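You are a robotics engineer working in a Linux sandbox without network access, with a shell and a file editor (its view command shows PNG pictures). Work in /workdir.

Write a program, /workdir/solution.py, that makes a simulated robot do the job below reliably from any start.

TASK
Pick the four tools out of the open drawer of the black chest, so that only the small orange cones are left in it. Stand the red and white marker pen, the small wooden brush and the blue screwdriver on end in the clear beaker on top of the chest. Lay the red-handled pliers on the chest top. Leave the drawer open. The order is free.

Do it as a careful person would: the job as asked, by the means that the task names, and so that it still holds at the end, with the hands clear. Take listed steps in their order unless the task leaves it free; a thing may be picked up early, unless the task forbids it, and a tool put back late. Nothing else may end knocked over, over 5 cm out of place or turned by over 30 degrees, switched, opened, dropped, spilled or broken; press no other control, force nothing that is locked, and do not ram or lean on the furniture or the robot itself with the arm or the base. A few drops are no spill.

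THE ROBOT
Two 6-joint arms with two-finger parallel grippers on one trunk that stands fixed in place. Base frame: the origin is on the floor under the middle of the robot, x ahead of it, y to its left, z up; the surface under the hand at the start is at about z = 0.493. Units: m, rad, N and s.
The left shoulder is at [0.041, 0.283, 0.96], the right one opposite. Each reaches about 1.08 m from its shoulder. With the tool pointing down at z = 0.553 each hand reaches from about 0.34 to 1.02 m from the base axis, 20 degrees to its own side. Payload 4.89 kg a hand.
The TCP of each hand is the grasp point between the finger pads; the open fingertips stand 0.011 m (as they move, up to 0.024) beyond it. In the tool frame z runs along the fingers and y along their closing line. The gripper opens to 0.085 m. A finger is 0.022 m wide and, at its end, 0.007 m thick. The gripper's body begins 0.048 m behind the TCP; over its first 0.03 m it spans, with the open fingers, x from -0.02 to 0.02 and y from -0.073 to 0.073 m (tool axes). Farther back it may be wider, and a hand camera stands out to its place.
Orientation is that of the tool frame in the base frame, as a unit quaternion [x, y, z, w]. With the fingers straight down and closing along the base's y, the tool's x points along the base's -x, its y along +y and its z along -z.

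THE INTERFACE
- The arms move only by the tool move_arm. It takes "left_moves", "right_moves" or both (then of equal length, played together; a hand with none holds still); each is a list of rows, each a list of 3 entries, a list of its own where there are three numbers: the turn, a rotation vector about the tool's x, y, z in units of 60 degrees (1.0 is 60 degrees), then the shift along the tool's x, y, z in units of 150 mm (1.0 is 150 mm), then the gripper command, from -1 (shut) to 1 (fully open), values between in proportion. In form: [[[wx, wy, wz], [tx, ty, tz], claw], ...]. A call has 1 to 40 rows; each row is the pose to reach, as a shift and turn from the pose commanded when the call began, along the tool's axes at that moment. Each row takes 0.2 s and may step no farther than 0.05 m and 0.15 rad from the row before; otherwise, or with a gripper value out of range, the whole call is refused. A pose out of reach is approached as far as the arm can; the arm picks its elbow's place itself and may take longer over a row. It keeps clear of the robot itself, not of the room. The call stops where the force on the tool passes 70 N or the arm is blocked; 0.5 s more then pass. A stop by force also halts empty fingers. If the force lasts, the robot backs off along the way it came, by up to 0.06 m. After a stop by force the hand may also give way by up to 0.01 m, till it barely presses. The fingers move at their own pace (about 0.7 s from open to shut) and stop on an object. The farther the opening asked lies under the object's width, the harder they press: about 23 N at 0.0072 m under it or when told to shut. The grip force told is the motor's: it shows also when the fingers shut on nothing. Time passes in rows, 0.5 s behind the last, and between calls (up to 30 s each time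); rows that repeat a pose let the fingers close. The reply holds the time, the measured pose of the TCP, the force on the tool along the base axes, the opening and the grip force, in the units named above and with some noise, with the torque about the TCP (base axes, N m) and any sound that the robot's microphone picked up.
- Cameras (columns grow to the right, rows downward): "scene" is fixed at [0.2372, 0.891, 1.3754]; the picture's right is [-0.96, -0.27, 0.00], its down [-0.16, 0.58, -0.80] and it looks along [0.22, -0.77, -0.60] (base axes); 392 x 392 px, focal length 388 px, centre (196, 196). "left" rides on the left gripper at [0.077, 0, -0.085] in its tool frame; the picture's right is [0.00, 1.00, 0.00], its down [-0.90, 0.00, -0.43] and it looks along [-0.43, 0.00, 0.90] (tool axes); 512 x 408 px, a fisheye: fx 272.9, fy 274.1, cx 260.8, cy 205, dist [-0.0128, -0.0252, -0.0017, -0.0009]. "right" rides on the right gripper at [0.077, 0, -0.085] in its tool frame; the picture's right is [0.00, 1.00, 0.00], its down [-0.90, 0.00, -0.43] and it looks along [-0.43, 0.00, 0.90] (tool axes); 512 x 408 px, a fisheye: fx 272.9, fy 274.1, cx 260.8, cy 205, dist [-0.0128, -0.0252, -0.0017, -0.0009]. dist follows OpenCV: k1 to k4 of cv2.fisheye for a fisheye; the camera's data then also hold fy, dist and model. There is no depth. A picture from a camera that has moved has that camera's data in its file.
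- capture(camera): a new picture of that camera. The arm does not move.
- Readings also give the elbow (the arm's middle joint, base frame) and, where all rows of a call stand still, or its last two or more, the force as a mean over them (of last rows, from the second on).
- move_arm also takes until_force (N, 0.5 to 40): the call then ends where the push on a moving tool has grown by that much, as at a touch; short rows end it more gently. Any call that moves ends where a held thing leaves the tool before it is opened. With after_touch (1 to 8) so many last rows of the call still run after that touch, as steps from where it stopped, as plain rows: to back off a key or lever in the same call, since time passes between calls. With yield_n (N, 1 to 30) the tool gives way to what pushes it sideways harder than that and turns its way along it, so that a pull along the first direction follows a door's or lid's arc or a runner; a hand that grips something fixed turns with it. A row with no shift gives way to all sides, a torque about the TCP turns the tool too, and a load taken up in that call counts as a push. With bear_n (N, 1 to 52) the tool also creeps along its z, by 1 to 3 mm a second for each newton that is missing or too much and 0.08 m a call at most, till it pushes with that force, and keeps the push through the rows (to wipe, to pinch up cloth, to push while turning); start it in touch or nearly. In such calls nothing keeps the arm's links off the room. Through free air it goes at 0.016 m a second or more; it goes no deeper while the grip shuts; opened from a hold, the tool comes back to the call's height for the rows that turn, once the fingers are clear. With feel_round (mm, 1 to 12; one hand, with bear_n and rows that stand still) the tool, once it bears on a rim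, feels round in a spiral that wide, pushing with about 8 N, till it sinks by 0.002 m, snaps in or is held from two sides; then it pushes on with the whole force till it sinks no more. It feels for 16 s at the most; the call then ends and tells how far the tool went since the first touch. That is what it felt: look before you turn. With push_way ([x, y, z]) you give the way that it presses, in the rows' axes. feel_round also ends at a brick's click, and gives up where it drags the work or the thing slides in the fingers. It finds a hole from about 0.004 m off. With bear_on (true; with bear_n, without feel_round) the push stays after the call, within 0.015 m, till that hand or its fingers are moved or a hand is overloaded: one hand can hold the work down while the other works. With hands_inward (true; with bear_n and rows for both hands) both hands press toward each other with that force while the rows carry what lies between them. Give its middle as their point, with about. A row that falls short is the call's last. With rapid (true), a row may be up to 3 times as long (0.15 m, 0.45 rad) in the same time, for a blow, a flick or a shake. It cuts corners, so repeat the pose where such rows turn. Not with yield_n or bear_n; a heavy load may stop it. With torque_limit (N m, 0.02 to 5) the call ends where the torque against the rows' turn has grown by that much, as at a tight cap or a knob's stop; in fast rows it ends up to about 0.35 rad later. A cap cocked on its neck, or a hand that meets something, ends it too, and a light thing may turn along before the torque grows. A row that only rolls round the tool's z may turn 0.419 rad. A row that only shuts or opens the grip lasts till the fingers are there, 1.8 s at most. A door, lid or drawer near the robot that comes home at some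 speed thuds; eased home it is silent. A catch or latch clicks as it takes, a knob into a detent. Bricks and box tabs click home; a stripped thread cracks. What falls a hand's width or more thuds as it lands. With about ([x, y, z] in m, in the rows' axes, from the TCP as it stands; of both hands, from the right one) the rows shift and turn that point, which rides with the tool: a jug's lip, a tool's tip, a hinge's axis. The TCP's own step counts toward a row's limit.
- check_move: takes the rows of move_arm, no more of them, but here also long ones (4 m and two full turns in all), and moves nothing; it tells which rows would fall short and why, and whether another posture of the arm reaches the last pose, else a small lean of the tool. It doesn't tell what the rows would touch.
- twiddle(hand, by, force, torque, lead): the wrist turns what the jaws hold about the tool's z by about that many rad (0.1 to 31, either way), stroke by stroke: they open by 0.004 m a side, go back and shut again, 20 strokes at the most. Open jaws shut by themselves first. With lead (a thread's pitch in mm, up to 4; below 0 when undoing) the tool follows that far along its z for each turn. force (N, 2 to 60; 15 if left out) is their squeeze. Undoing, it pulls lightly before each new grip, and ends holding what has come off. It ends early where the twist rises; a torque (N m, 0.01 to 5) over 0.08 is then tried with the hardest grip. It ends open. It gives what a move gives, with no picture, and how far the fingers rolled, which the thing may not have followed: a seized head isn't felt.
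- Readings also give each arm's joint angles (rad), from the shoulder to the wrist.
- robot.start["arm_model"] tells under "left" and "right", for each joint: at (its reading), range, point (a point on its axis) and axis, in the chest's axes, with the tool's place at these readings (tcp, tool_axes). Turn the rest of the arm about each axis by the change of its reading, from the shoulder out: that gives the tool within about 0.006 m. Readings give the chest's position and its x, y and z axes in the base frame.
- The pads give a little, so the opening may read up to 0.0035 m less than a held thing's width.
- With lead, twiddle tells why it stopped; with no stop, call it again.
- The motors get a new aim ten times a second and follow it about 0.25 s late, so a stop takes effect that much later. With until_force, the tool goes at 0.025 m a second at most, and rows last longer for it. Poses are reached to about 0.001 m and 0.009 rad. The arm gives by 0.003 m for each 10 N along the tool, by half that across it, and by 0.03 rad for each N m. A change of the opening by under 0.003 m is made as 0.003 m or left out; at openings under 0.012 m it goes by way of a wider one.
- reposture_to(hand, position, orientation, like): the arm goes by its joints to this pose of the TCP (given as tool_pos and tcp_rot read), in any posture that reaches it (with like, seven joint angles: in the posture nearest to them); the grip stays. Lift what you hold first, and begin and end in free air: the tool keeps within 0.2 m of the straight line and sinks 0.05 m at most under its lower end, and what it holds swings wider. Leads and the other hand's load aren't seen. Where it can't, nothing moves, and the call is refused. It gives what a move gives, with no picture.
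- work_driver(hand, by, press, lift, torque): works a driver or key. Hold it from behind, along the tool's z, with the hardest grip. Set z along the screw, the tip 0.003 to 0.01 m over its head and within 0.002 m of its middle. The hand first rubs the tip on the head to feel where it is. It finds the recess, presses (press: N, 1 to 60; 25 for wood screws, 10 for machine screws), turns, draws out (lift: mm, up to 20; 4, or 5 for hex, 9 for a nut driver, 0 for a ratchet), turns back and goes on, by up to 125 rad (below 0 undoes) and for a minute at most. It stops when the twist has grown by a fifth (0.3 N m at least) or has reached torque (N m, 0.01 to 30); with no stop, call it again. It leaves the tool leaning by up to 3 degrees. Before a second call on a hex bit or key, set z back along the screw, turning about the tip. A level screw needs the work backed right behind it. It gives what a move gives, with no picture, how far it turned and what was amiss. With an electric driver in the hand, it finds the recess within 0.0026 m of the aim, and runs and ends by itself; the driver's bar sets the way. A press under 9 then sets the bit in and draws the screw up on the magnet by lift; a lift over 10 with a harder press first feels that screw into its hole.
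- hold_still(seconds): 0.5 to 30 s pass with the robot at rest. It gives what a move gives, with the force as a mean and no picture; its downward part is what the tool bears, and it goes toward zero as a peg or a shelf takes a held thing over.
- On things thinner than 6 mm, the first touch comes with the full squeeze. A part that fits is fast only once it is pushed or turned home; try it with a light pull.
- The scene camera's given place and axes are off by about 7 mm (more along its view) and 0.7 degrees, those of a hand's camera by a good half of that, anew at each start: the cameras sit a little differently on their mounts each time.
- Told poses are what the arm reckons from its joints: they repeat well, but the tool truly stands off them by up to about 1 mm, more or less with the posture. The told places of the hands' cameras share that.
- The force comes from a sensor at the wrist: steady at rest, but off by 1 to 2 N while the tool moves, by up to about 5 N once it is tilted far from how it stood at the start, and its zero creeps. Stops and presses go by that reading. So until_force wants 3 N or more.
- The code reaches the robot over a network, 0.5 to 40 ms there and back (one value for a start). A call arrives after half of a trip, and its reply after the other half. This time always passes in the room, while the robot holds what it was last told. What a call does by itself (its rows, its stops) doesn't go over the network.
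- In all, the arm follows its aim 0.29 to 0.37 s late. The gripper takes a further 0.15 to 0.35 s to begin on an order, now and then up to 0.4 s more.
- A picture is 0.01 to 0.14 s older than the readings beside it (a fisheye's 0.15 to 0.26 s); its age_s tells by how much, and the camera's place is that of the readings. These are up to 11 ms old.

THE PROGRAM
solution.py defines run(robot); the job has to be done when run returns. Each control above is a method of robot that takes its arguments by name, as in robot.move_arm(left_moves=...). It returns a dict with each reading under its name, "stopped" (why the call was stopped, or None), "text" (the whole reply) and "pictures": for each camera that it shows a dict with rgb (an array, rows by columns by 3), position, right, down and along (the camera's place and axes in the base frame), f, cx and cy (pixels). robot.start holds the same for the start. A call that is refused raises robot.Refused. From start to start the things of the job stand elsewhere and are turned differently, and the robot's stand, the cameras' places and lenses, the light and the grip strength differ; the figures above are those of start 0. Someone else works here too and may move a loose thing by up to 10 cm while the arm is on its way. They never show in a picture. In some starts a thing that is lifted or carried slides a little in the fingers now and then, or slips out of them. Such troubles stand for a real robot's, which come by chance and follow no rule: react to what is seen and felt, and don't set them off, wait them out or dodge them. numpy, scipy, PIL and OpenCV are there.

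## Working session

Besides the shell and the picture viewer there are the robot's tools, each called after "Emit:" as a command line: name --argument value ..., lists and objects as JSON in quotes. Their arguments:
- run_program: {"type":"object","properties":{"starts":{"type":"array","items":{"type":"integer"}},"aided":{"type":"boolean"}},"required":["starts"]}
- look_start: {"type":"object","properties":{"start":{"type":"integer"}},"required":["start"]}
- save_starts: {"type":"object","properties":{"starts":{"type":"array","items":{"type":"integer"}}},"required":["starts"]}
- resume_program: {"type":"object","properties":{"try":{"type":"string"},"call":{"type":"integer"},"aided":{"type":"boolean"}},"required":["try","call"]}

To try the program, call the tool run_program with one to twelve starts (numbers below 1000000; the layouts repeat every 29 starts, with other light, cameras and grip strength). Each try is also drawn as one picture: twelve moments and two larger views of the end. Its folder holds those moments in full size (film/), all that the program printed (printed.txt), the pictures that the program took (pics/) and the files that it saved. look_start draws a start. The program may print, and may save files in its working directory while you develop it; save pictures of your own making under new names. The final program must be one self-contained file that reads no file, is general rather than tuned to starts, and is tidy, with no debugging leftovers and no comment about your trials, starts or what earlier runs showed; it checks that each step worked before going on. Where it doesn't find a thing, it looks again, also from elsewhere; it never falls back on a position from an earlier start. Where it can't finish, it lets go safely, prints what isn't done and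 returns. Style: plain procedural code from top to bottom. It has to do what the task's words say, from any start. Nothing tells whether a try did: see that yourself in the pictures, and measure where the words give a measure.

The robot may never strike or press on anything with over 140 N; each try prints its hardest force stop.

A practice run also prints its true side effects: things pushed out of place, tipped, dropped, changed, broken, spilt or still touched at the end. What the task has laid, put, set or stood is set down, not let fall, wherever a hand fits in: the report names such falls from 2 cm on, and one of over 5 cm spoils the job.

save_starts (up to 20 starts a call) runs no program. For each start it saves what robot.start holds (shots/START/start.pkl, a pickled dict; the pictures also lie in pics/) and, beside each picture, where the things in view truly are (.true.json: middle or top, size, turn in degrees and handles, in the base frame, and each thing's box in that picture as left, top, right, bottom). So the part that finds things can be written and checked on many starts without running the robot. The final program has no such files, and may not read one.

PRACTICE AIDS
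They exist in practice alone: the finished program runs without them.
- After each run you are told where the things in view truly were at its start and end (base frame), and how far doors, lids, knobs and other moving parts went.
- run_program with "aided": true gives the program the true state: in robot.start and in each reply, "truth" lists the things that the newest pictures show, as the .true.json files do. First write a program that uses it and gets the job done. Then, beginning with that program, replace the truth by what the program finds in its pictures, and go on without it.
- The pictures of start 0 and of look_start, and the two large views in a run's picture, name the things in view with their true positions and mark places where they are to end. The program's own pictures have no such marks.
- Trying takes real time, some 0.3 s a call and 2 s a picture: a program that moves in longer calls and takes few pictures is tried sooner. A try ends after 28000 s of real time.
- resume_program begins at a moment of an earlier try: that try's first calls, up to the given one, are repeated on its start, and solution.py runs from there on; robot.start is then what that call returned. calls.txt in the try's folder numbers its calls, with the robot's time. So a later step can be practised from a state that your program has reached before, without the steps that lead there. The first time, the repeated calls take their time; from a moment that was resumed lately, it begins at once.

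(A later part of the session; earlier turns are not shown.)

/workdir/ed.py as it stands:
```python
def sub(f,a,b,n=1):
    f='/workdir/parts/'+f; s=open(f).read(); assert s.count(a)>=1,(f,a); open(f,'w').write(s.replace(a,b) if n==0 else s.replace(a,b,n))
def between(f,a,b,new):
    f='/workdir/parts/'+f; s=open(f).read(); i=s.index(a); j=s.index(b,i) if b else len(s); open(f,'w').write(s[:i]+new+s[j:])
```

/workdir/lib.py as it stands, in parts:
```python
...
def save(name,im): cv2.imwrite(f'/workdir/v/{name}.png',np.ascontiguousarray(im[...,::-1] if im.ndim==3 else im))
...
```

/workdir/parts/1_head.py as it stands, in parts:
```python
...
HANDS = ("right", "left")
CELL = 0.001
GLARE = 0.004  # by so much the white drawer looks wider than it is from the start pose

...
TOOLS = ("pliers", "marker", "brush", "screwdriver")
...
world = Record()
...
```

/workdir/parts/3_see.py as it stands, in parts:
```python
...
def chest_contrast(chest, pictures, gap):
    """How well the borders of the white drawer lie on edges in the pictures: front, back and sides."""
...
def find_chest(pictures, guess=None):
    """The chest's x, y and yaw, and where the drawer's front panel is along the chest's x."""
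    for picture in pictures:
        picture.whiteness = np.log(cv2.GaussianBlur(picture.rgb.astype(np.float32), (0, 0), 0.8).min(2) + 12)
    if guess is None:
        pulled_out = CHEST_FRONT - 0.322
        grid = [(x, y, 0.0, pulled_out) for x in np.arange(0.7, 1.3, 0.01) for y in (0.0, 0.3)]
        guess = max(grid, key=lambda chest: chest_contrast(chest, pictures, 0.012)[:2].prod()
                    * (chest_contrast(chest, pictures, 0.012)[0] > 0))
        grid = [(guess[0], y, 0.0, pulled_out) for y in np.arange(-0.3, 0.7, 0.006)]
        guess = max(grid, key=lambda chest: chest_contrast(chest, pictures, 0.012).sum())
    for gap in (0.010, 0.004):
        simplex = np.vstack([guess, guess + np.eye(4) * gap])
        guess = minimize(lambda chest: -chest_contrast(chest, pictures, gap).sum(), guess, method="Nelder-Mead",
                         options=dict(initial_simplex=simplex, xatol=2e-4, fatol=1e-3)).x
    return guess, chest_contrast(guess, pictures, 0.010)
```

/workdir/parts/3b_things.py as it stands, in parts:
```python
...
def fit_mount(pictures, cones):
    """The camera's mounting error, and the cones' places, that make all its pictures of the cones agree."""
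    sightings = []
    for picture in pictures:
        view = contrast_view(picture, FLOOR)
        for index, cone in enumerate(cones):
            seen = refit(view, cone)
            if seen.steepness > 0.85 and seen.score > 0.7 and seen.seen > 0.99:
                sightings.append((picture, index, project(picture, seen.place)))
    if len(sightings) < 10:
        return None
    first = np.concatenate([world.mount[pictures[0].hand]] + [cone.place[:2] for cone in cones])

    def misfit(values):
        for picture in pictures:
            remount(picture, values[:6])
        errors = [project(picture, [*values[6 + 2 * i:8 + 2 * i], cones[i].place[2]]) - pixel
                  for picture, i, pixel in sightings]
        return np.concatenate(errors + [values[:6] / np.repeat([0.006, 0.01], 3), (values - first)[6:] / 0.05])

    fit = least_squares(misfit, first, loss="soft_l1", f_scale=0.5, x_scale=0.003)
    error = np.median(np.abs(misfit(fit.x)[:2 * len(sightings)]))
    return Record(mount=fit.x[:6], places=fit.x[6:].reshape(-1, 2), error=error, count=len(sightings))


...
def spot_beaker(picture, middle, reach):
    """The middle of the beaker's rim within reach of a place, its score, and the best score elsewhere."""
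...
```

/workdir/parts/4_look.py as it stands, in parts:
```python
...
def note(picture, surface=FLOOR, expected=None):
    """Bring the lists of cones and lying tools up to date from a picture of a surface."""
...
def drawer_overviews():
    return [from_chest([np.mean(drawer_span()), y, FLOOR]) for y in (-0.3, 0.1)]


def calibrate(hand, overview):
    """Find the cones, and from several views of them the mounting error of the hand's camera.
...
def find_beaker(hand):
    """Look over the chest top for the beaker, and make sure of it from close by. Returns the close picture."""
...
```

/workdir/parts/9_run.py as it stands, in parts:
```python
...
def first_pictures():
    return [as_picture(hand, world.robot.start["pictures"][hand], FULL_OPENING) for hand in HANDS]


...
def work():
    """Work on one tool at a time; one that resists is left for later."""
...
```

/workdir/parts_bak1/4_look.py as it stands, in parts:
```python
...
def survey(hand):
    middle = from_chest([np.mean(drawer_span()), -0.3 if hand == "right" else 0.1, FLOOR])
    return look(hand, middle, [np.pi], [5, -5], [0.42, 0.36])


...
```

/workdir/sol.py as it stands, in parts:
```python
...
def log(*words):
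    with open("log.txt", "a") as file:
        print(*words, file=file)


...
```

```bash
cd /workdir && cat parts/4_look.py parts/9_run.py
```

```text
# ---------------------------------------------------------------- looking around

def look(hand, target, yaws, pitches, distances):
    """A picture of the target from the first of these viewpoints that the hand can take, or None.

    A hand that holds a tool looks past it on one side."""
    opening, load = bulk_of(hand)
    sides = (0.0,) if load is None else (0.22, -0.22)
    options = list(itertools.product(pitches, yaws, distances, sides))
    frames = np.array([orient(yaw, np.radians(pitch)) for pitch, yaw, _, _ in options])
    places = np.array([target - frame @ (CAMERA_PLACE + distance * unit([-0.11, side, 0.99]))
                       for frame, (_, _, distance, side) in zip(frames, options)])
    free = np.flatnonzero(clearance(hand, places, frames, FULL_OPENING if load is None else opening, load=load) > 0.02)
    if len(free) == 0:
        return None
    bring(hand, places[free[0]], frames[free[0]], FULL_OPENING if load is None else None)
    return snap(hand)


def nearest_hand(target):
    return min(HANDS, key=lambda hand: abs(target[1] - world.base[hand][1]) - 0.3 * (hand == world.active))


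def look_at(target, distance, hand=None):
    """A picture of a place in the drawer or on the chest top, from as steep a viewpoint as there is."""
    pitches = (0, -10, 10, -20, 20) if target[2] < OPENING_TOP else (-10, -25, -35, -45, -55)
    return look(hand or nearest_hand(target), target, np.pi + np.array([0.0, -0.4, 0.4]), pitches,
                (distance, distance + 0.06, distance + 0.12))


def trust(thing):
    return thing.score + 0.5 * thing.seen + 0.5 * thing.steepness


def follow_cones(view):
    """Check the known cones against a view; where they have all shifted, so has the drawer."""
    fits = [refit(view, cone) for cone in world.cones]
    plain = [(cone, fit) for cone, fit in zip(world.cones, fits) if fit.seen > 0.99 and fit.steepness > 0.85]
    shifts = [(fit.place - cone.place) @ heading(world.chest[2]) for cone, fit in plain if fit.score > 0.7]
    if len(shifts) > 3 and abs(np.median(shifts)) > 0.004:
        log('    drawer moved', np.round(shifts, 4))
        world.chest[3] += np.median(shifts)
        for thing in world.cones + [thing for thing in world.lying.values() if thing.surface == FLOOR]:
            thing.place += np.median(shifts) * heading(world.chest[2])
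    for cone, fit in plain:
        cone.score = fit.score
        if fit.score > LEAST_SCORE[FLOOR]["cone"] and np.linalg.norm(fit.place - cone.place) > 0.008:
            log('    cone moved', cone.place.round(3), fit.place.round(3))
            cone.place = fit.place


def note(picture, surface=FLOOR, expected=None):
    """Bring the lists of cones and lying tools up to date from a picture of a surface."""
    view = contrast_view(picture, surface)
    if surface == FLOOR and world.calibrated:
        follow_cones(view)
    things = spot(view, expected)
    log('    see', *[f'{t.name}:{t.score:.2f}/{t.seen:.2f}/{t.steepness:.2f}/{t.spread:.2f}@{t.place[:2].round(4)},{np.degrees(t.yaw) % 360:.0f}' for t in things if t.name != 'cone'], sum(t.name == 'cone' for t in things), len(world.cones))
    for thing in things:
        known = world.lying.get(thing.name)
        if thing.name == "cone":
            is_new = all(np.linalg.norm(thing.place - cone.place) > 0.025 for cone in world.cones)
            if is_new and thing.seen > 0.99 and surface == FLOOR:
                world.cones = [cone for cone in world.cones if cone.score > 0.55] + [thing]
        elif known is None or (known.surface == surface
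                               and trust(thing) > trust(known) - 0.15 * (displacement(thing, known) > 0.02)):
            world.lying[thing.name] = thing


def drawer_overviews():
    return [from_chest([np.mean(drawer_span()), y, FLOOR]) for y in (-0.3, 0.1)]


def calibrate(hand, overview):
    """Find the cones, and from several views of them the mounting error of the hand's camera.

    Returns the first picture, which shows the hand's part of the drawer."""
    pictures = []
    for target in [overview] + [from_chest([np.mean(drawer_span()), y, FLOOR]) for y in (-0.2, -0.4, 0.0, 0.3)]:
        pictures += filter(None, [look(hand, target, [np.pi], [5, -5, -15], [0.42, 0.36])])
        if pictures and len(world.cones) < 4:
            note(pictures[-1])
        if pictures and len(world.cones) >= 4:
            break
    else:
        raise Trouble("the cones are not to be seen")
    middle = np.mean([cone.place for cone in world.cones], 0)
    side = 1 if hand == "right" else -1
    views = [([np.pi / 2], [5 * side, -10, -20], [0.22, 0.26]), ([-0.2 * side, -0.5 * side], [5], [0.3]),
             ([-np.pi / 2], [25, 15], [0.22, 0.26]), ([np.pi], [0], [0.2, 0.24]),
             ([2.4], [10, 0], [0.2, 0.26]), ([-2.4], [10, 0], [0.2, 0.26]), ([np.pi], [15], [0.3])]
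    for count, view in enumerate(views):
        pictures += filter(None, [look(hand, middle, *view)])
        fit = fit_mount(pictures, world.cones) if count >= 3 else None
        if fit and fit.error < 0.6:
            log(hand, 'mount', fit.mount.round(4), fit.error, fit.count, len(world.cones))
            world.mount[hand] = fit.mount
            for cone, place in zip(world.cones, fit.places):
                cone.place[:2] = place
            return pictures[0]
    raise Trouble(f"the {hand} camera could not be calibrated")


def sight_beaker(picture, reach, least=0.25):
    """Whether a picture from close by shows the beaker within reach of where it was; notes its place."""
    place, score, next_best = spot_beaker(picture, world.beaker, reach)
    log('  rim', place.round(4), round(score, 2), round(next_best, 2))
    if score < max(least, 1.25 * next_best):
        return False
    world.beaker = place
    return True


def find_beaker(hand):
    """Look over the chest top for the beaker, and make sure of it from close by. Returns the close picture."""
    stops = [from_chest([-0.02, y, BEAKER_RIM - 0.04]) for y in (-0.4, -0.25, -0.52, -0.1, 0.1)]
    if world.beaker is not None:
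        stops.insert(0, world.beaker - 0.04 * UP)
    for stop in stops:
        overview = look(hand, stop, [np.pi], [-25, -35, -45], [0.4])
        if overview is None:
            continue
        place, score, next_best = spot_beaker(overview, stop, 0.24)
        log('beaker', place.round(4), round(score, 2), round(next_best, 2))
        if score > 0.22:
            world.beaker = place
            close = look_at(place - 0.02 * UP, 0.32 if hand in world.held else 0.24, hand)
            if close and sight_beaker(close, 0.04):
                return close
    raise Trouble("the beaker is not to be seen")


def seen_standing(picture, name, least):
    """Whether a picture from the side shows a rod standing in the beaker; notes where it leans if that is unknown."""
    score, side = spot_standing(picture, name)
    log('  standing', name, round(score, 2), [(n[:3], n in world.stood, round(spot_standing(picture, n)[0], 2)) for n in TINTS if n != name])
    if score > least:
        world.stood.setdefault(name, side)
    return score > least


def find_standing(name):
    """Whether a rod is seen to stand in the beaker, from one side or another."""
    for bearing in (0.0, 0.5, -0.5):
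        picture = look(nearest_hand(world.beaker), world.beaker - 0.02 * UP, [np.pi + bearing], (-55, -45), (0.25, 0.3))
        if picture and sight_beaker(picture, 0.12, 0.2) and seen_standing(picture, name, 0.3):
            return True
    return False


def lose(name, place):
    world.lying.pop(name, None)
    world.last_seen[name] = place


def search_views(last):
    """Targets and distances: first under a place, then over the drawer and the chest top, from high and from close."""
    lane = np.mean(drawer_span())
    high = drawer_overviews() + [from_chest([-0.05, y, TOP]) for y in (-0.4, -0.05, 0.3)]
    close = [from_chest([lane + x, y, FLOOR]) for y in (-0.45, -0.2, 0.05, 0.3, 0.48) for x in (-0.08, 0.08)]
    close += [from_chest([x, y, TOP]) for y in (-0.52, -0.32, -0.1) for x in (-0.1, 0.1)]
    views = [(target, 0.4) for target in high] + [(target, 0.25) for target in close]
    if last is None:
        return views
    surface = TOP if last[2] > TOP and to_chest(last)[0] > extent(TOP)[0, 0] else FLOOR
    below = from_chest([*np.clip(to_chest(last)[:2], *(extent(surface) + [[0.05], [-0.05]])), surface])
    return [(below, 0.27)] + sorted(views, key=lambda view: np.linalg.norm(view[0] - below) - 2 * view[1])


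def look_for(name, views):
    """Whether one of the views shows the tool lying somewhere, other than where close looks keep missing it."""
    for target, distance in views:
        picture = look_at(target, distance)
        if picture:
            note(picture, FLOOR if target[2] < OPENING_TOP else TOP)
        thing = world.lying.get(name)
        if thing and sum(np.linalg.norm(thing.place - other.place) < 0.02 for other in world.doubted) < 3:
            return True
        world.lying.pop(name, None)
    return False


def search(name):
    """Look for a tool everywhere. A rod that was lost over the beaker may have fallen into it."""
    last = world.last_seen.get(name)
    views = search_views(last)
    if look_for(name, views[:5]):
        return
    if name in TINTS and last is not None and np.linalg.norm((last - world.beaker)[:2]) < 0.1 and find_standing(name):
        world.done.add(name)
    elif not look_for(name, views[5:]):
        world.tries[name] += 10
        world.doubted = []
        raise Trouble(f"the {name} is not to be seen")
# ---------------------------------------------------------------- the job

def first_pictures():
    return [as_picture(hand, world.robot.start["pictures"][hand], FULL_OPENING) for hand in HANDS]


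def get_bearings():
    """Find the chest, the beaker and what lies in the drawer, and calibrate both hand cameras."""
    world.chest, _ = find_chest(first_pictures())
    find_beaker("right")
    overviews = [calibrate(hand, target) for hand, target in zip(HANDS, drawer_overviews())]
    world.chest, _ = find_chest(first_pictures(), world.chest)
    log(world.chest)
    world.lying = {}
    for picture in overviews:
        note(picture)
    world.calibrated = True


def work():
    """Work on one tool at a time; one that resists is left for later."""
    while open_names := [name for name in TOOLS if name not in world.done and world.tries[name] < 40]:
        name = min(open_names, key=lambda name: world.tries[name] // 14)
        world.tries[name] += 1
        try:
            empty_hands()
            advance(name)
        except (Trouble, world.robot.Refused) as trouble:
            print(trouble)
            log('TROUBLE', trouble)


def let_go():
    """The last resort: set what is still held down on whatever lies under it."""
    for hand, grip in list(world.held.items()):
        slide(hand, pose_of(hand)[0] * [1, 1, 0] + FLOOR * UP, step=0.004, until_force=4)
        set_opening(hand, grip.opening)
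        del world.held[hand]
        back_off(hand)


def run(robot):
    world.robot, world.reading, world.active, world.calibrated = robot, robot.start, None, False
    world.base = {h: np.add(robot.start["arm_model"][h]["point"][0], robot.start["chest position"]) for h in HANDS}
    world.mount = {hand: np.zeros(6) for hand in HANDS}
    world.asked = {hand: FULL_OPENING for hand in HANDS}
    world.cones, world.beaker, world.done = [], None, set()
    world.failed, world.pushed, world.blocked, world.doubted = [], [], [], []
    world.lying, world.last_seen, world.held, world.stood = {}, {}, {}, {}
    world.tries = dict.fromkeys(TOOLS, 0)
    for steps in ((get_bearings, work), (empty_hands,), (let_go, park_both)):
        try:
            for step in steps:
                step()
        except (Trouble, robot.Refused) as trouble:
            print(trouble)
            log('TROUBLE AT TOP', trouble)
    for name in TOOLS:
        if name not in world.done:
            print(f"not done: the {name}")
```

```bash
cd /workdir && cat parts/5_plan.py
```

```text
# ---------------------------------------------------------------- planning

def width_at(name, spot):
    discs = outline(name)
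    near = discs[np.abs(discs[:, 0] - spot) < 0.011]
    return 2 * (np.abs(near[:, 1]) + near[:, 2]).max()


def make_grip(hand, name, spot, facing, pitch, spare):
    """A pinch across a lying tool, with the fingertips just off the surface.

    The camera's side of the hand looks along facing * u."""
    width, pitch = width_at(name, spot), np.radians(pitch)
    along, up = np.array([np.cos(pitch), 0, np.sin(pitch)]), np.array([np.sin(pitch), 0, -np.cos(pitch)])
    corner = np.array([-FINGER_HALF_WIDTH * np.sign(pitch), 0.0, finger_reach(width)])
    line = corner + (THICKNESS[name] / 2 - FINGER_GAP) * up + np.outer(np.arange(-0.03, 0.03, 0.0005), along)
    contact = line[(np.abs(line[:, 0]) < FINGER_HALF_WIDTH) & (line[:, 2] < corner[2])].mean(0)
    return seated(Record(hand=hand, name=name, spot=spot, facing=facing, pitch=pitch, width=width, contact=contact,
                         opening=width + spare, slipped=False))


def seated(grip, slid=0.0, swung=0.0):
    """A copy of a grip with the tool's place in the hand, once it has slid outward and swung about the pinch."""
    grip, discs = Record(**vars(grip)), outline(grip.name)
    grip.along = np.array([np.cos(grip.pitch + swung), 0, np.sin(grip.pitch + swung)])
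    grip.middle = grip.contact + (slid - grip.facing * grip.spot) * grip.along
    middles = grip.middle + np.outer(grip.facing * discs[:, 0], grip.along) + np.outer(discs[:, 1], [0, 1, 0])
    grip.spheres = np.column_stack([middles, np.minimum(discs[:, 2], THICKNESS[grip.name] / 2)])
    length = max(grip.facing * strip[i] for strip in SHAPES[grip.name] for i in (0, 3)) / 1000
    grip.foot = grip.middle + length * grip.along
    return grip


def grip_pose(grip, places, yaws):
    """The TCP's poses for this grip on a tool that lies at these places."""
    frames = orient(np.asarray(yaws) + (np.pi if grip.facing < 0 else 0.0), grip.pitch)
    return places - frames @ grip.middle, frames


def grip_room(grip, places, yaws, enough=0.0):
    """The least clearance of the hand on its way in to this grip, for each place of the tool."""
    places, frames = grip_pose(grip, np.reshape(places, (-1, 3)), np.reshape(yaws, -1))
    room = clearance(grip.hand, places, frames, grip.opening, without=(grip.name,), touching=True)
    for share in (1.0, 0.5, 0.25, 0.75):
        left = room > enough
        if left.any():
            on_way = places[left] + share * (hover(places[left], frames[left]) - places[left])
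            room[left] = np.minimum(room[left], clearance(grip.hand, on_way, frames[left], grip.opening,
                                                          without=(grip.name,)))
    return room


def carrying_grips(thing):
    options = itertools.product((0.022, 0.012), (0, 15, -15, 30, -30, 45, -45), CARRY_SPOTS[thing.name], HANDS, (1, -1))
    grips = [make_grip(hand, thing.name, spot, facing, pitch, spare + 2 * splay(spot - 0.011, 1, thing.spread))
             for spare, pitch, spot, hand, facing in options]
    return [grip for grip in grips if grip.opening < FULL_OPENING + 0.004]


def standing_grips(name):
    """Slanted grips near one end, so that a turn of the hand by less than a right angle stands the tool up."""
    return [make_grip(hand, name, spot, -np.sign(spot), pitch, 0.022)
            for hand in HANDS for pitch in (45, 35, 25) for spot in STAND_SPOTS[name]]


def failed_on(thing, attempts):
    """Those of the attempts that were made on a tool as it still lies."""
    return [attempt for attempt, lying in attempts if lying.name == thing.name and displacement(thing, lying) < 0.008]


def usable(grips, thing):
    """Those of the grips that have room at a lying tool: the roomy ones first, else in the order given.

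    Grips like one that has failed on the tool as it lies now come last; one that failed twice is left out."""
    failed = failed_on(thing, world.failed)
    grips = [grip for grip in grips
             if sum((grip.hand, grip.spot, grip.pitch) == (other.hand, other.spot, other.pitch) for other in failed) < 2]
    rooms = [grip_room(grip, thing.place, thing.yaw)[0] for grip in grips]
    ranks = [10 * sum((grip.spot == other.spot) + (grip.pitch == other.pitch) for other in failed)
             - min(int(room / 0.004), 3) for grip, room in zip(grips, rooms)]
    return [grips[i] for i in np.argsort(ranks, kind="stable") if rooms[i] > 0.003]


def free_places(name, surface):
    """Places and yaws at which a tool can lie well clear of everything."""
    low, high = extent(surface)
    grid = np.array(list(itertools.product(np.arange(low[0] + 0.06, high[0] - 0.05, 0.02),
                                           np.arange(low[1] + 0.08, high[1] - 0.07, 0.03),
                                           np.radians(np.arange(0, 360, 15)))))
    places = from_chest(np.column_stack([grid[:, :2], np.full(len(grid), surface + THICKNESS[name] / 2)]))
    yaws = grid[:, 2] + world.chest[2]
    points = disc_places(outline(name)[::2], places, yaws)
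    local = to_chest(points)
    free = ((local[..., :2] > low + 0.04) & (local[..., :2] < high - 0.04)).all((1, 2))
    free[free] = (post_gaps(points[free], posts(without=(name,))).min((1, 2)) > 0.04) \
        & (box_gaps(local[free], furniture()[2:]).min((1, 2)) > (0.04 if surface == FLOOR else 0.018))
    if surface == TOP:
        free &= np.linalg.norm(places[:, :2] - world.beaker[:2], axis=1) > 0.22
    return places[free], yaws[free]


def plan_lay(grip, thing, surface, next_grips=(None,), margin=0.015):
    """The nearest free place to lay a tool with this grip, such that one of the next grips has room there."""
    places, yaws = free_places(thing.name, surface)
    order = np.argsort(np.linalg.norm(places - thing.place, axis=1) + 0.03 * angle_between(yaws, thing.yaw))
    places, yaws = places[order], yaws[order]
    for following in next_grips:
        fit = posture(grip.hand, *grip_pose(grip, places, yaws))[0]
        if following:
            fit &= posture(following.hand, *grip_pose(following, places, yaws))[0]
        for chunk in np.array_split(np.flatnonzero(fit), 1 + fit.sum() // 100):
            if following and len(chunk):
                chunk = chunk[np.minimum.reduce([grip_room(following, places[chunk] + shift, yaws[chunk], margin)
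                                                 for shift in 0.8 * margin * heading(np.arange(3) * 2.1)]) > margin]
            if len(chunk):
                chunk = chunk[grip_room(grip, places[chunk], yaws[chunk], margin) > margin]
            if len(chunk):
                return grip_pose(grip, places[chunk[0]], yaws[chunk[0]])
    return None


def disc_places(discs, places, yaws):
    """The middles of a tool's discs, for any array of its places and yaws."""
    return (places[..., None, :] + discs[:, :1] * heading(yaws)[..., None, :]
            + discs[:, 1:2] * heading(yaws + np.pi / 2)[..., None, :])


def pushes(thing):
    """How a tool slides and swings under pushes at its sides and ends, in steps of 5 mm.

    Returns the tool's places and yaws, the places of the contact, the push's directions, which steps do no harm,
    and which pushes would first swing the pliers open."""
    name, discs = thing.name, outline(thing.name).copy()
    discs[:, 1] += splay(discs[:, 0], discs[:, 1], thing.spread)
    rows = [(*disc, way, way) for disc in discs for way in (np.pi / 2, -np.pi / 2) if abs(disc[0]) > 0.01]
    rows += [(*disc, way, way + skew) for disc, way in ((discs[0], 0.0), (discs[-1], np.pi))
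             for skew in (-0.3, 0.0, 0.3) if disc[1] == 0]
    u, v, radius, inward, force = np.array(rows).T[..., None]
    opening = (v * np.sin(inward) > 0.001)[:, 0] & (thing.spread < 0.18)
    u, v = u - radius * np.cos(inward), v - radius * np.sin(inward)
    spin = (u * np.sin(force) - v * np.cos(force)) / 0.05 ** 2
    step = 0.005 / np.hypot(np.cos(force) - spin * v, np.sin(force) + spin * u)
    yaws = thing.yaw + spin * step * np.arange(15)
    shifts = step[..., None] * heading(yaws + force)
    places = thing.place + np.cumsum(shifts, 1) - shifts
    front, back = drawer_span()
    depth = to_chest(disc_places(discs, places, yaws))[..., 0]
    by_wall = np.maximum((front + discs[:, 2] - depth).max(2), 0) - np.maximum((depth + discs[:, 2] - back).max(2), 0)
    by_wall -= by_wall[:, :1]
    places += by_wall[..., None] * heading(world.chest[2])
    harmless = (np.abs(yaws - thing.yaw) < 1.0) & (by_wall * np.cos(yaws + force - world.chest[2]) > -0.001)
    points = disc_places(discs, places, yaws)
    harmless &= np.abs(to_chest(points)[..., 1]).max(2) < DRAWER_SIDE
    for others, margin in ((posts(without=TOOLS), 0.025), (posts(without=(name,)), 0.005)):
        gaps = (post_gaps(points, others).min(3) - discs[:, 2]).min(2)
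        harmless &= gaps > np.minimum(margin, gaps[:, :1] - 0.002)
    contacts = places + u[..., None] * heading(yaws) + v[..., None] * heading(yaws + np.pi / 2)
    return places, yaws, contacts, heading(yaws + inward), np.logical_and.accumulate(harmless, 1), opening


def pushing_holds(hand, height, top, shunned):
    """Ways to hold the shut hand with its lowest edge at a height over the surface, unlike the shunned pushes.

    For each: the frame, the TCP's offset from a point on the surface, and the pads under top as seen from there."""
    spheres, count = hand_spheres(0.0)
    frames = np.array([orient(world.chest[2] + way * np.pi / 6, tilt) @ turn(UP, twist * np.pi / 2)
                       for tilt in (0.2, 0.4, 0.55, 0.68) for way in range(12) for twist in range(4)])
    for plan in shunned:
        frames = frames[(np.linalg.norm(frames - plan.frame, axis=(1, 2)) > 0.6) | (plan.hand != hand)]
    balls, radii = spheres[:count, :3] @ frames.transpose(0, 2, 1), spheres[:count, 3]
    heights = height - (balls[..., 2] - radii).min(1)
    low = balls[..., 2] + heights[:, None] < top
    middles = (balls * low[..., None]).sum(1) / low.sum(1)[:, None] * [1, 1, 0]
    return Record(hand=hand, frames=frames, offsets=np.outer(heights, UP) - middles,
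                  balls=(balls - middles[:, None]) * low[..., None], radii=radii * low)


def fit_push(both_holds, thing, contacts, ways=None):
    """The roomiest way to lead the shut fingers along the contacts, beside the tool or (without ways) on it."""
    fits = []
    for holds in both_holds:
        paths = contacts * [1, 1, 0] + thing.surface * UP + holds.offsets[:, None]
        rise = hover(0 * UP, holds.frames)
        if ways is not None:
            reach = (np.einsum("hbk,sk->hsb", holds.balls, ways) + holds.radii[:, None]).max(2)
            paths -= (reach + 0.004 * (np.arange(len(ways)) == 0))[..., None] * ways
        checks = [(paths[:, step] + share * rise, (thing.name,), 0.0)
                  for share in (0, 1, 0.5, 0.25, 0.75) for step in (0, -1, len(contacts) // 2)]
        if ways is not None:
            checks += [(paths[:, 0] + share * rise, (), 0.004) for share in (0.0, 0.15)]
        gaps = np.full(len(paths), 0.008)
        for places, without, grace in checks:
            left = gaps > 0.002
            if left.any():
                gaps[left] = np.minimum(gaps[left], grace + clearance(holds.hand, places[left], holds.frames[left], 0.0,
                                                                      without, touching=True))
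        fits += [Record(hand=holds.hand, places=paths[i], frame=holds.frames[i], gap=gaps[i], pressing=ways is None)
                 for i in np.flatnonzero(gaps > 0.002)]
    return max(fits, key=lambda fit: fit.gap - 0.01 * fit.frame[2, 2], default=None)


def plan_push(thing):
    """The push with shut fingers that best brings a tool out to where it can be gripped; or None."""
    name, thickness = thing.name, THICKNESS[thing.name]
    lane = np.mean(drawer_span())
    places, yaws, contacts, ways, harmless, opening = pushes(thing)
    index, last = np.nonzero(harmless & np.isin(np.arange(15), (0, 4, 7, 10, 14)))
    grips = [grip for grip in carrying_grips(thing) if grip.opening > grip.width + 0.02 and abs(grip.pitch) < 0.6]
    room = np.max([clearance(grip.hand, *grip_pose(grip, places[index, last], yaws[index, last]), grip.opening,
                             (name,), touching=True) for grip in grips], 0)
    sideways = np.abs(ways[index, 0] @ heading(thing.yaw + np.pi / 2))
    worth = np.minimum(room, 0.024) + 0.012 * sideways - 0.2 * np.abs(to_chest(places[index, last])[:, 0] - lane)
    worth -= 0.025 * opening[index]
    shunned = failed_on(thing, world.pushed)
    holds = [pushing_holds(hand, 0.35 * thickness - 0.0018, max(thickness, 0.011), shunned) for hand in HANDS]
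    for option in np.argsort(0.0001 * last - worth):
        if last[option] and (name not in DRAW_SPOTS or room[option] > 0.008 and sideways[option] > 0.5):
            steps = index[option], slice(last[option] + 1)
            plan = fit_push(holds, thing, contacts[steps], ways[steps])
            if plan:
                plan.place, plan.yaw, plan.after = places[steps][-1], yaws[steps][-1], room[option]
                return plan
    way = heading(world.chest[2]) * np.sign(lane - to_chest(thing.place)[0])
    holds = [pushing_holds(hand, thickness, thickness + 0.0045, shunned) for hand in HANDS]
    for begin, spot in itertools.product((-0.003, 0.0, 0.002, 0.004), DRAW_SPOTS.get(name, ())):
        plan = fit_push(holds, thing, lay_out(thing, (spot, 0.0)) + np.outer(np.linspace(begin, 0.035, 8), way))
        if plan:
            plan.place, plan.yaw, plan.after = thing.place + (0.012 if name=='marker' else 0.035) * way, thing.yaw, -1
            return plan
    return None


def standing_pose(grip, bearing, foot, lean):
    """The TCP's pose with the held tool's far end at foot and its top leaning by the level vector lean (rad)."""
    slant = np.arctan2(grip.along[2], grip.along[0])
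    frame = turn(np.cross(UP, lean), 1.0) @ orient(bearing + np.pi, slant - np.pi / 2)
    return foot - frame @ grip.foot, frame


def plan_stand(grip):
    """How to stand a held tool in the beaker, leaning toward the rim apart from the others; or None.

    The plan's poses: over the beaker's mouth, in its mouth, and standing. The last rod goes down by the wall."""
    centre, radius, taken = world.beaker * [1, 1, 0], THICKNESS[grip.name] / 2, list(world.stood.values())
    rim = world.beaker + BEAKER_RADIUS * heading(np.linspace(0, 2 * np.pi, 48))
    obstacles = np.vstack([rim] + [centre + heading(side) * (0.028 + 0.2 * (z - BEAKER_RIM)) + z * UP
                                   for side in taken for z in np.linspace(BEAKER_RIM, STOOD_TOP - 0.006, 5)])
    sizes = np.where(np.arange(len(obstacles)) < len(rim), 0.002, 0.008)
    release = grip.width + (0.022, 0.014, 0.010)[len(taken)]
    hand_parts, _ = hand_spheres(release)
    off_centre = (0.021 - 2 * radius, 0.023 - 2 * radius, 0.024 - radius)[len(taken)]
    lean = (BEAKER_BORE - radius - 0.004 - off_centre) / (BEAKER_RIM - BEAKER_BOTTOM)
    out = centre - world.base[grip.hand]
    plans = []
    for bearing in np.arctan2(out[1], out[0]) + np.radians([0, 15, -15, 30, -30, 45, -45, 60, -60]):
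        for side in bearing + np.radians(np.arange(0, 360, 30)):
            aside = off_centre * heading(side)
            poses = [standing_pose(grip, bearing, centre + 0.6 * aside + (STOOD_TOP + 0.015) * UP, 0 * UP),
                     standing_pose(grip, bearing, centre + 0.6 * aside + (BEAKER_RIM - 0.01) * UP, 0 * UP),
                     standing_pose(grip, bearing, centre + aside + BEAKER_BOTTOM * UP, lean * heading(side))]
            parts = poses[-1][0] + hand_parts[:, :3] @ poses[-1][1].T
            near = (np.linalg.norm(parts[:, None] - obstacles, axis=2) - hand_parts[:, 3:] - sizes).min()
            apart = min([angle_between(side, other + np.pi * across) + 0.7 * across
                         for other in taken for across in (0, 1)], default=0)
            retried = sum(max(1 - angle_between(side, other), 0) for other in world.blocked)
            off_far_side = abs(angle_between(side, bearing) - 1.0) * (len(taken) < 2)
            worth = 2 * min(near, 0.008) + 0.012 * apart - 0.025 * retried - 0.01 * off_far_side
            plans.append(Record(poses=poses, side=side, bearing=bearing, near=near, worth=worth, release=release))
    places, frames = [np.array([pose[i] for plan in plans for pose in plan.poses]) for i in (0, 1)]
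    rooms = clearance(grip.hand, places, frames, release, without=("beaker",)).reshape(-1, 3).min(1)
    for plan, room in zip(plans, rooms):
        plan.worth += min(room, 0.02)
        plan.room = room
    plans = [plan for plan, room in zip(plans, rooms) if room > 0.008]
    return max(plans, key=lambda plan: round(plan.worth, 3), default=None)


def final_grips(name):
    """The standing grips that leave the fingers most room at the beaker."""
    options = [(grip, plan.near) for grip in standing_grips(name) for plan in [plan_stand(grip)] if plan]
    enough = min(0.007, max([near for _, near in options], default=0) - 0.002)
    return [grip for grip, near in options if near > enough]
```

```bash
cd /workdir && cat parts/6_act.py
```

```text
# ---------------------------------------------------------------- handling

def touch_down(hand, place, frame, beyond=0.005):
    """Lower the hand to a pose until it touches. Returns how far above the pose that was, or None."""
    stopped = slide(hand, place + 0.005 * UP, frame, 0.004, until_force=4) \
        or slide(hand, place - beyond * UP, frame, 0.0008, until_force=3)
    return pose_of(hand)[0][2] - place[2] if stopped else None


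def sight(hand, name):
    """Look at a tool from close by and note where it lies now. Returns how far that is from where it was."""
    before = world.lying[name]
    lose(name, before.place)
    note(snap(hand), before.surface, before)
    if name not in world.lying:
        world.doubted.append(before)
        raise Trouble(f"the {name} is not where it was")
    return displacement(world.lying[name], before)


def push(name, plan):
    hand, thing = plan.hand, world.lying[name]
    log('push', name, hand, plan.pressing, plan.after, plan.gap, 'to', plan.place.round(4), np.degrees(plan.yaw) % 360)
    world.pushed.append((plan, thing))
    bring(hand, hover(plan.places[0], plan.frame), plan.frame, 0.0)
    for seen in spot(contrast_view(snap(hand), thing.surface), thing):
        if seen.name == name and displacement(seen, thing) > 0.015:
            lose(name, seen.place)
            raise Trouble(f"the {name} is not where it was")
    if plan.pressing:
        early = touch_down(hand, plan.places[0], plan.frame, 0.006)
        if early is not None and early < 0.005:
            places = np.linspace(plan.places[0], plan.places[-1], 18) + early * UP
            follow(hand, places, [plan.frame] * 18, bear_n=4, push_way=(-UP @ plan.frame).tolist())
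    else:
        slide(hand, plan.places[0], plan.frame, 0.003, until_force=4)
        early = pose_of(hand)[0][2] - plan.places[0][2]
        if early < THICKNESS[name] / 2:
            follow(hand, plan.places[1:] + max(early, 0) * UP, [plan.frame] * (len(plan.places) - 1), until_force=12)
            slide(hand, pose_of(hand)[0] + 0.003 * unit(plan.places[-2] - plan.places[-1]))
    back_off(hand)
    lose(name, (thing.place + plan.place) / 2)


def has_slipped(grip):
    return grip.slipped or opening_of(grip.hand) < 0.3 * grip.width


def check_hold(grip):
    if has_slipped(grip):
        raise Trouble(f"the {grip.name} slipped out of the fingers")


def pick(grip):
    hand, name = grip.hand, grip.name
    log('pick', name, hand, np.degrees(grip.pitch).round(), grip.spot, grip.facing, grip.opening)
    thing = world.lying[name]
    place, frame = grip_pose(grip, thing.place, thing.yaw)
    world.failed.append((grip, thing))
    bring(hand, hover(place, frame), frame, grip.opening)
    moved = sight(hand, name)
    thing = world.lying[name]
    if moved > 0.015 or grip_room(grip, thing.place, thing.yaw)[0] < 0.001:
        raise Trouble(f"the {name} lies otherwise than planned")
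    place, frame = grip_pose(grip, thing.place, thing.yaw)
    slide(hand, hover(place, frame), frame)
    sink = FINGER_GAP - (finger_reach(grip.width) - finger_reach(grip.opening)) * frame[2, 2]
    early = touch_down(hand, place - sink * UP, frame)
    log('  early', early)
    lose(name, thing.place)
    if early is None or abs(early) > 0.0035:
        back_off(hand)
        raise Trouble(f"the fingers did not meet the surface beside the {name}")
    slide(hand, place + early * UP, frame, 0.004)
    set_opening(hand, 0.0)
    if not 0.35 * grip.width < opening_of(hand) < grip.width + 0.008:
        set_opening(hand, grip.opening)
        back_off(hand)
        raise Trouble(f"the fingers missed the {name}")
    world.held[hand] = grip
    world.failed.pop()
    stopped = slide(hand, place + 0.012 * UP, frame, 0.004) or slide(hand, hover(place, frame), frame)
    check_hold(grip)
    if stopped:
        raise Trouble(f"the {name} could not be lifted")


def as_laid(grip, surface):
    """The held tool's record, as if it were let go here."""
    place, frame = pose_of(grip.hand)
    along = grip.facing * frame @ grip.along
    return Record(name=grip.name, place=place + frame @ grip.middle, yaw=np.arctan2(along[1], along[0]), spread=0.0,
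                  surface=surface, score=0, seen=0, steepness=0)


def lay(grip, place, frame, surface):
    """Set the held tool down and see that it lies there."""
    hand, name = grip.hand, grip.name
    travel(hand, hover(place, frame), frame)
    early = touch_down(hand, place, frame)
    log('  lay', early)
    check_hold(grip)
    if early is not None and early > 0.006:
        slide(hand, place, frame, 0.002, until_force=8)
    world.lying[name] = as_laid(grip, surface)
    set_opening(hand, grip.opening)
    del world.held[hand]
    back_off(hand)
    sight(hand, name)


def aim_at_beaker(grip):
    """Look at the beaker, wherever it stands by now, and at how the rod sits in the fingers; plan the way in."""
    plan = plan_stand(grip)
    bearings = (plan.bearing if plan else 0.0) + np.array([0.0, -0.4, 0.4])
    picture = look(grip.hand, world.beaker - 0.02 * UP, bearings + np.pi, (-42, -30, -18), (0.31, 0.35))
    if picture is None or not sight_beaker(picture, 0.12):
        picture = find_beaker(grip.hand)
    check_hold(grip)
    plan = plan_stand(seated(grip, *spot_held(picture, grip)))
    if plan is None:
        raise Trouble(f"the {grip.name} cannot be brought to the beaker")
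    return plan


def lower_into_beaker(grip, plan):
    """Whether the held tool went in through the rim and down to the bottom; if not, it is drawn up again."""
    hand, aim = grip.hand, world.beaker
    over, inside, standing = plan.poses
    log('  plan', np.degrees([plan.bearing, plan.side, plan.side - plan.bearing]).round(), round(plan.near, 4))
    travel(hand, *over)
    if not slide(hand, *inside, 0.004, until_force=3) and sight_beaker(snap(hand), 0.02, 0.17) \
            and np.linalg.norm(world.beaker - aim) < 0.009:
        early = touch_down(hand, standing[0] + 0.6 * (world.beaker - aim), standing[1], 0.02)
        log('  stand', early)
        if early is not None and early < (0.018 if len(world.blocked) < 3 else 0.035) and not has_slipped(grip):
            return True
        world.blocked.append(plan.side)
        slide(hand, *inside, 0.005)
    slide(hand, *over, 0.005)
    check_hold(grip)
    return False


def stand(grip):
    """Stand the held rod in the beaker. If the others hide it there, make sure that it lies nowhere near."""
    hand, name = grip.hand, grip.name
    for _ in range(4):
        plan = aim_at_beaker(grip)
        if lower_into_beaker(grip, plan):
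            break
    else:
        world.tries[name] += 10
        raise Trouble(f"the {name} does not go into the beaker")
    set_opening(hand, plan.release)
    del world.held[hand]
    world.stood[name], world.blocked = plan.side, []
    place, frame = pose_of(hand)
    slide(hand, place - 0.05 * frame[:, 2], step=0.005)
    slide(hand, place - 0.10 * frame[:, 2])
    picture = snap(hand)
    if not (sight_beaker(picture, 0.03, 0.17) and seen_standing(picture, name, 0.2) or find_standing(name)):
        if look_for(name, search_views(world.beaker)[:6]):
            del world.stood[name]
            raise Trouble(f"the {name} fell beside the beaker")


def advance(name):
    """Take the next step with a tool: deliver it if it can be gripped for that, else bring it to lie better."""
    if name not in world.lying:
        return search(name)
    thing = world.lying[name]
    finals = [] if name == "pliers" else final_grips(name)
    for grip in usable(finals, thing):
        pick(grip)
        stand(grip)
        world.done.add(name)
        return
    grips = usable(carrying_grips(thing), thing)
    upright = [grip for grip in carrying_grips(thing) if grip.pitch == 0][:1]
    onward = (TOP, [None]) if name == "pliers" else (FLOOR, finals)
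    for (surface, next_grips), margin in ((onward, 0.015), (onward, 0.008), ((FLOOR, upright), 0.015)):
        for grip in grips[:6]:
            goal = plan_lay(grip, thing, surface, next_grips, margin)
            if goal:
                pick(grip)
                lay(grip, *goal, surface)
                if surface == TOP:
                    world.done.add(name)
                return
    plan = plan_push(thing) if thing.surface == FLOOR else None
    if plan is None:
        world.tries[name] += 6
        lose(name, thing.place)
        raise Trouble(f"there is no way to get at the {name}")
    push(name, plan)


def empty_hands():
    """After trouble: note what has slipped, and lay what is still held back in the drawer."""
    for hand, grip in list(world.held.items()):
        thing = as_laid(grip, FLOOR)
        if has_slipped(grip):
            del world.held[hand]
            lose(grip.name, thing.place)
        else:
            goal = plan_lay(grip, thing, FLOOR)
            if goal is None:
                raise Trouble(f"there is no place to lay the {grip.name}")
            lay(grip, *goal, FLOOR)
```

```bash
cd /workdir && ls runs | tail -30; ls runs/015_start14 runs/015_start14/film; cat lg.sh build.sh ed.py
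```

```text
013_start21
013_start22
013_start26
013_start27
013_start28
013_start59
013_start61
013_start74
013_start77
013_start78
014_start100
014_start105
014_start108
014_start87
014_start88
014_start91
014_start97
014_start99
015_start102
015_start104
015_start110
015_start112
015_start14
015_start26
015_start87
015_start92
015_start94
015_start96
015_start98
015_start99
runs/015_start14:
calls.txt
film
film.png
log.txt
pics
printed.txt
snaps.jsonl
solution.py

runs/015_start14/film:
00_0s.png
01_36s.png
02_71s.png
03_95s.png
04_142s.png
05_220s.png
06_283s.png
07_393s.png
08_499s.png
09_621s.png
10_852s.png
11_916s.png
#!/bin/bash
# compact log: drop plain moves
grep -v -E '^    (left|right) [0-9]+ .* None$' runs/$1*/log.txt | grep -v -E 'stopped in row [0-9]+ \(? ?$' | grep -v -E '^    (lifted|over)' | grep -v -E '^    snap (left|right) [0-9.]+ *$' | sed -e 's/; the commanded pose is now the measured one//' -e 's/screwdriver/scr/g' -e 's/\(\.[0-9]\{4\}\)[0-9]*/\1/g' | cut -c1-${2:-170}
cd /workdir; cat parts/[0-8]*.py ${1:-parts/9_run.py} > solution.py; python3 -m py_compile solution.py
def sub(f,a,b,n=1):
    f='/workdir/parts/'+f; s=open(f).read(); assert s.count(a)>=1,(f,a); open(f,'w').write(s.replace(a,b) if n==0 else s.replace(a,b,n))
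def between(f,a,b,new):
    f='/workdir/parts/'+f; s=open(f).read(); i=s.index(a); j=s.index(b,i) if b else len(s); open(f,'w').write(s[:i]+new+s[j:])
```

```bash
cd /workdir && python3 -c "
from PIL import Image
import glob
ims=[]
for s in (14,26,110):
    p=sorted(glob.glob(f'runs/015_start{s}/pics/*.png'))
    im=Image.open(p[-1]).convert('RGB'); print(s,p[-1],im.size)
    ims.append(im)
W=Image.new('RGB',(512*3,408))
for i,im in enumerate(ims): W.paste(im,(512*i,0))
W.save('v/last3.png')
"
```

```text
14 runs/015_start14/pics/365_right.png (512, 408)
26 runs/015_start26/pics/328_right.png (512, 408)
110 runs/015_start110/pics/264_right.png (512, 408)
```

View /workdir/v/last3.png

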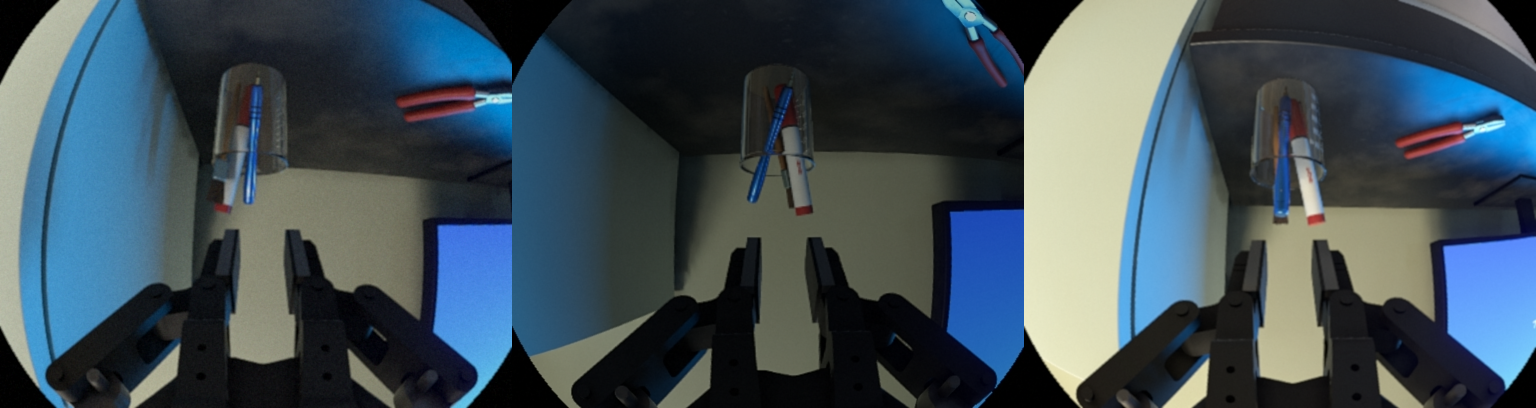

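View /workdir/runs/015_start14/film.png

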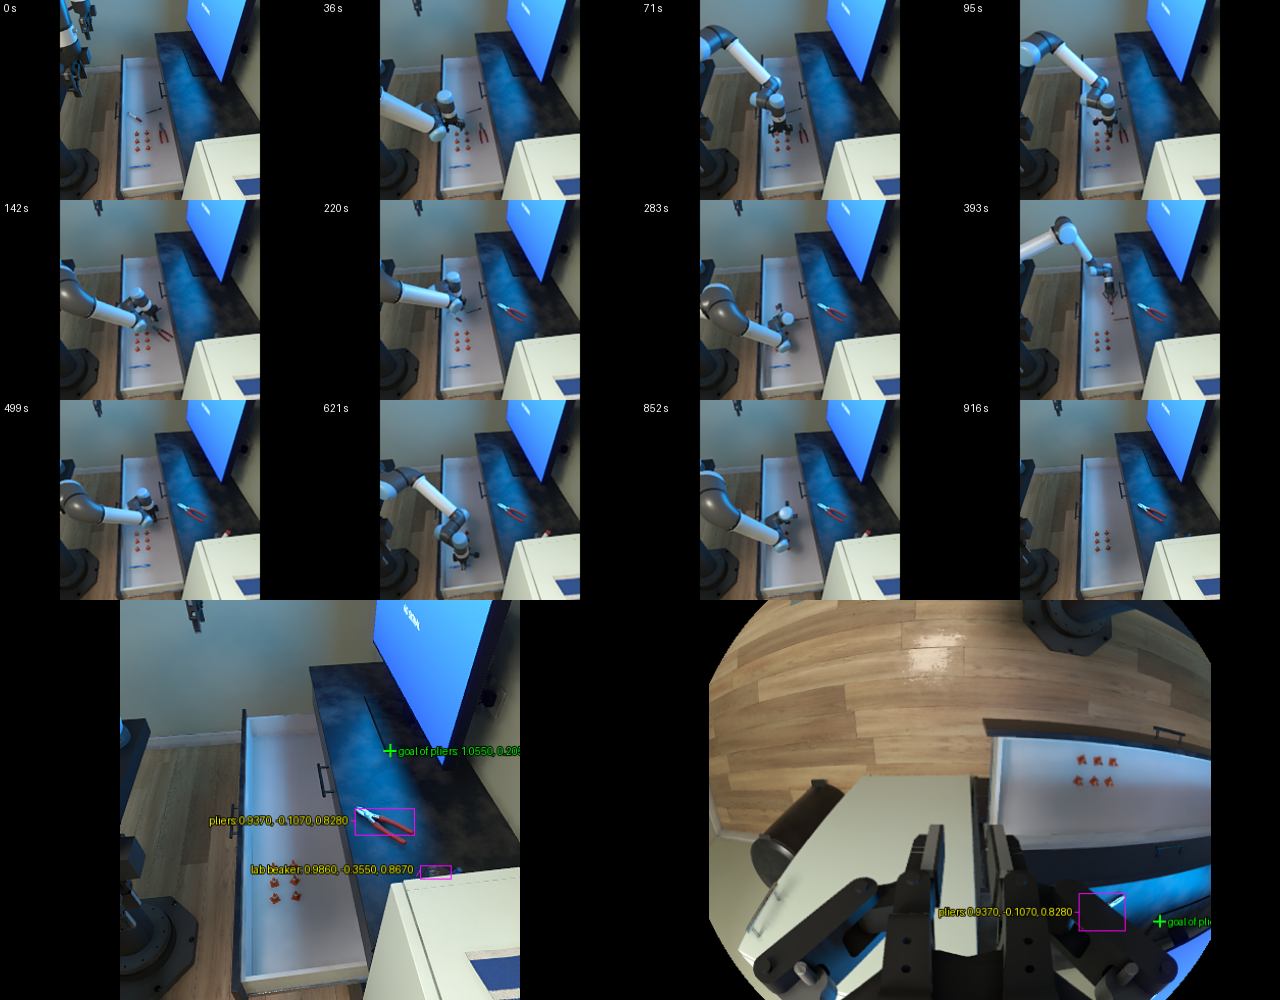

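```bash
cd /workdir && cp -r parts parts_bak4 && cat > e1.py <<'EOF'
from ed import *
sub('1_head.py','GLARE = 0.004  # by so much the white drawer looks wider than it is from the start pose','GLARE = 0.004  # by so much the white drawer looks wider than it is from high above')
sub('3_see.py','    return guess, chest_contrast(guess, pictures, 0.010)','    return guess')
sub('3b_things.py',', error=error, count=len(sightings))',', error=error)')
sub('4_look.py',"fit.error, fit.count, len","fit.error, len")
sub('4_look.py',"""        place, score, next_best = spot_beaker(overview, stop, 0.24)
        log('beaker', place.round(4), round(score, 2), round(next_best, 2))""","""        place, score, _ = spot_beaker(overview, stop, 0.24)
        log('beaker', place.round(4), round(score, 2))""")
sub('5_plan.py',"plan.place, plan.yaw, plan.after = places[steps][-1], yaws[steps][-1], room[option]","plan.goal = places[steps][-1]")
sub('5_plan.py',"plan.place, plan.yaw, plan.after = thing.place + (0.012 if name=='marker' else 0.035) * way, thing.yaw, -1","plan.goal = thing.place + 0.025 * way")
sub('5_plan.py',"        plan.room = room\n","")
sub('6_act.py',"log('push', name, hand, plan.pressing, plan.after, plan.gap, 'to', plan.place.round(4), np.degrees(plan.yaw) % 360)","log('push', name, hand, plan.pressing, plan.gap, 'to', plan.goal.round(4))")
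sub('6_act.py',"(thing.place + plan.place) / 2","(thing.place + plan.goal) / 2")
between('9_run.py','def get_bearings','def work','''def survey():
    """Find the chest, the beaker and what lies in the drawer, and calibrate both hand cameras."""
    world.chest, world.cones = find_chest(first_pictures()), []
    find_beaker("right")
    overviews = [calibrate(hand, target) for hand, target in zip(HANDS, drawer_overviews())]
    world.chest = find_chest(first_pictures(), world.chest)
    log(world.chest)
    world.lying = {}
    for picture in overviews:
        note(picture)
    world.calibrated = True


def attempt(step, *arguments):
    """Run a step; if it does not work out, say why."""
    try:
        step(*arguments)
    except (Trouble, world.robot.Refused) as trouble:
        print(trouble)
        log('TROUBLE', trouble)


''')
between('9_run.py','def work','def let_go','''def work():
    """Work on one tool at a time; one that resists is left for later."""
    while open_names := [name for name in TOOLS if name not in world.done and world.tries[name] < 40]:
        name = min(open_names, key=lambda name: world.tries[name] // 14)
        world.tries[name] += 1
        attempt(empty_hands if world.held else functools.partial(advance, name))


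''')
EOF
grep -n "attempt" parts/*.py | head
```

```text
parts/5_plan.py:66:def failed_on(thing, attempts):
parts/5_plan.py:67:    """Those of the attempts that were made on a tool as it still lies."""
parts/5_plan.py:68:    return [attempt for attempt, lying in attempts if lying.name == thing.name and displacement(thing, lying) < 0.008]
```

```bash
cd /workdir && python3 - <<'EOF'
s=open('e1.py').read()
i=s.index("def attempt(step"); j=s.index("''')\nbetween('9_run.py','def work'")
s=s[:i]+'''def try_steps(*steps):
    """Run the steps in turn; if one does not work out, say why and leave the rest."""
    try:
        for step in steps:
            step()
    except (Trouble, world.robot.Refused) as trouble:
        print(trouble)
        log('TROUBLE', trouble)


'''+s[j:]
s=s.replace("attempt(empty_hands if world.held else functools.partial(advance, name))","try_steps(empty_hands, functools.partial(advance, name))")
s+='''
between('9_run.py','    for steps in ((get_bearings',None,"""    for _ in range(3):
        try_steps(survey)
        if world.calibrated:
            work()
            break
    try_steps(empty_hands)
    try_steps(let_go, park_both)
    for name in TOOLS:
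        if name not in world.done:
            print(f"not done: the {name}")
""")
'''
open('e1.py','w').write(s)
EOF
python3 e1.py && cat > final.py <<'EOF'
import glob,re,sys
out=[]
for f in sorted(glob.glob('/workdir/parts/[0-9]*.py')):
    if '1z_log' in f: continue
    lines=[l for l in open(f).read().split('\n') if not l.strip().startswith('log(')]
    out.append('\n'.join(lines).strip('\n'))
s='\n\n\n'.join(out)+'\n'
open(sys.argv[1] if len(sys.argv)>1 else '/workdir/solution.py','w').write(s)
compile(s,'s','exec')
for i,l in enumerate(s.split('\n')):
    if len(l)>120: print('long',i+1,len(l))
print(s.count('\n'),'lines', 'log(' in s.replace('np.log(',''))
EOF
python3 final.py /tmp/fin.py; python3 -m pyflakes /tmp/fin.py; python3 -m pycodestyle --max-line-length=120 /tmp/fin.py | head; grep -ho "pliers:[0-9./]*" runs/01[2-5]*/log.txt | awk -F/ '{print $4}' | sort | uniq -c | tail -8
```

```text
long 1123 121
1598 lines True
      2 0.04
      1 0.05
      1 0.10
      2 0.14
      1 0.16
      1 0.17
      3 0.22
      3 0.23
python3.13: No module named pyflakes
python3.13: No module named pycodestyle
```

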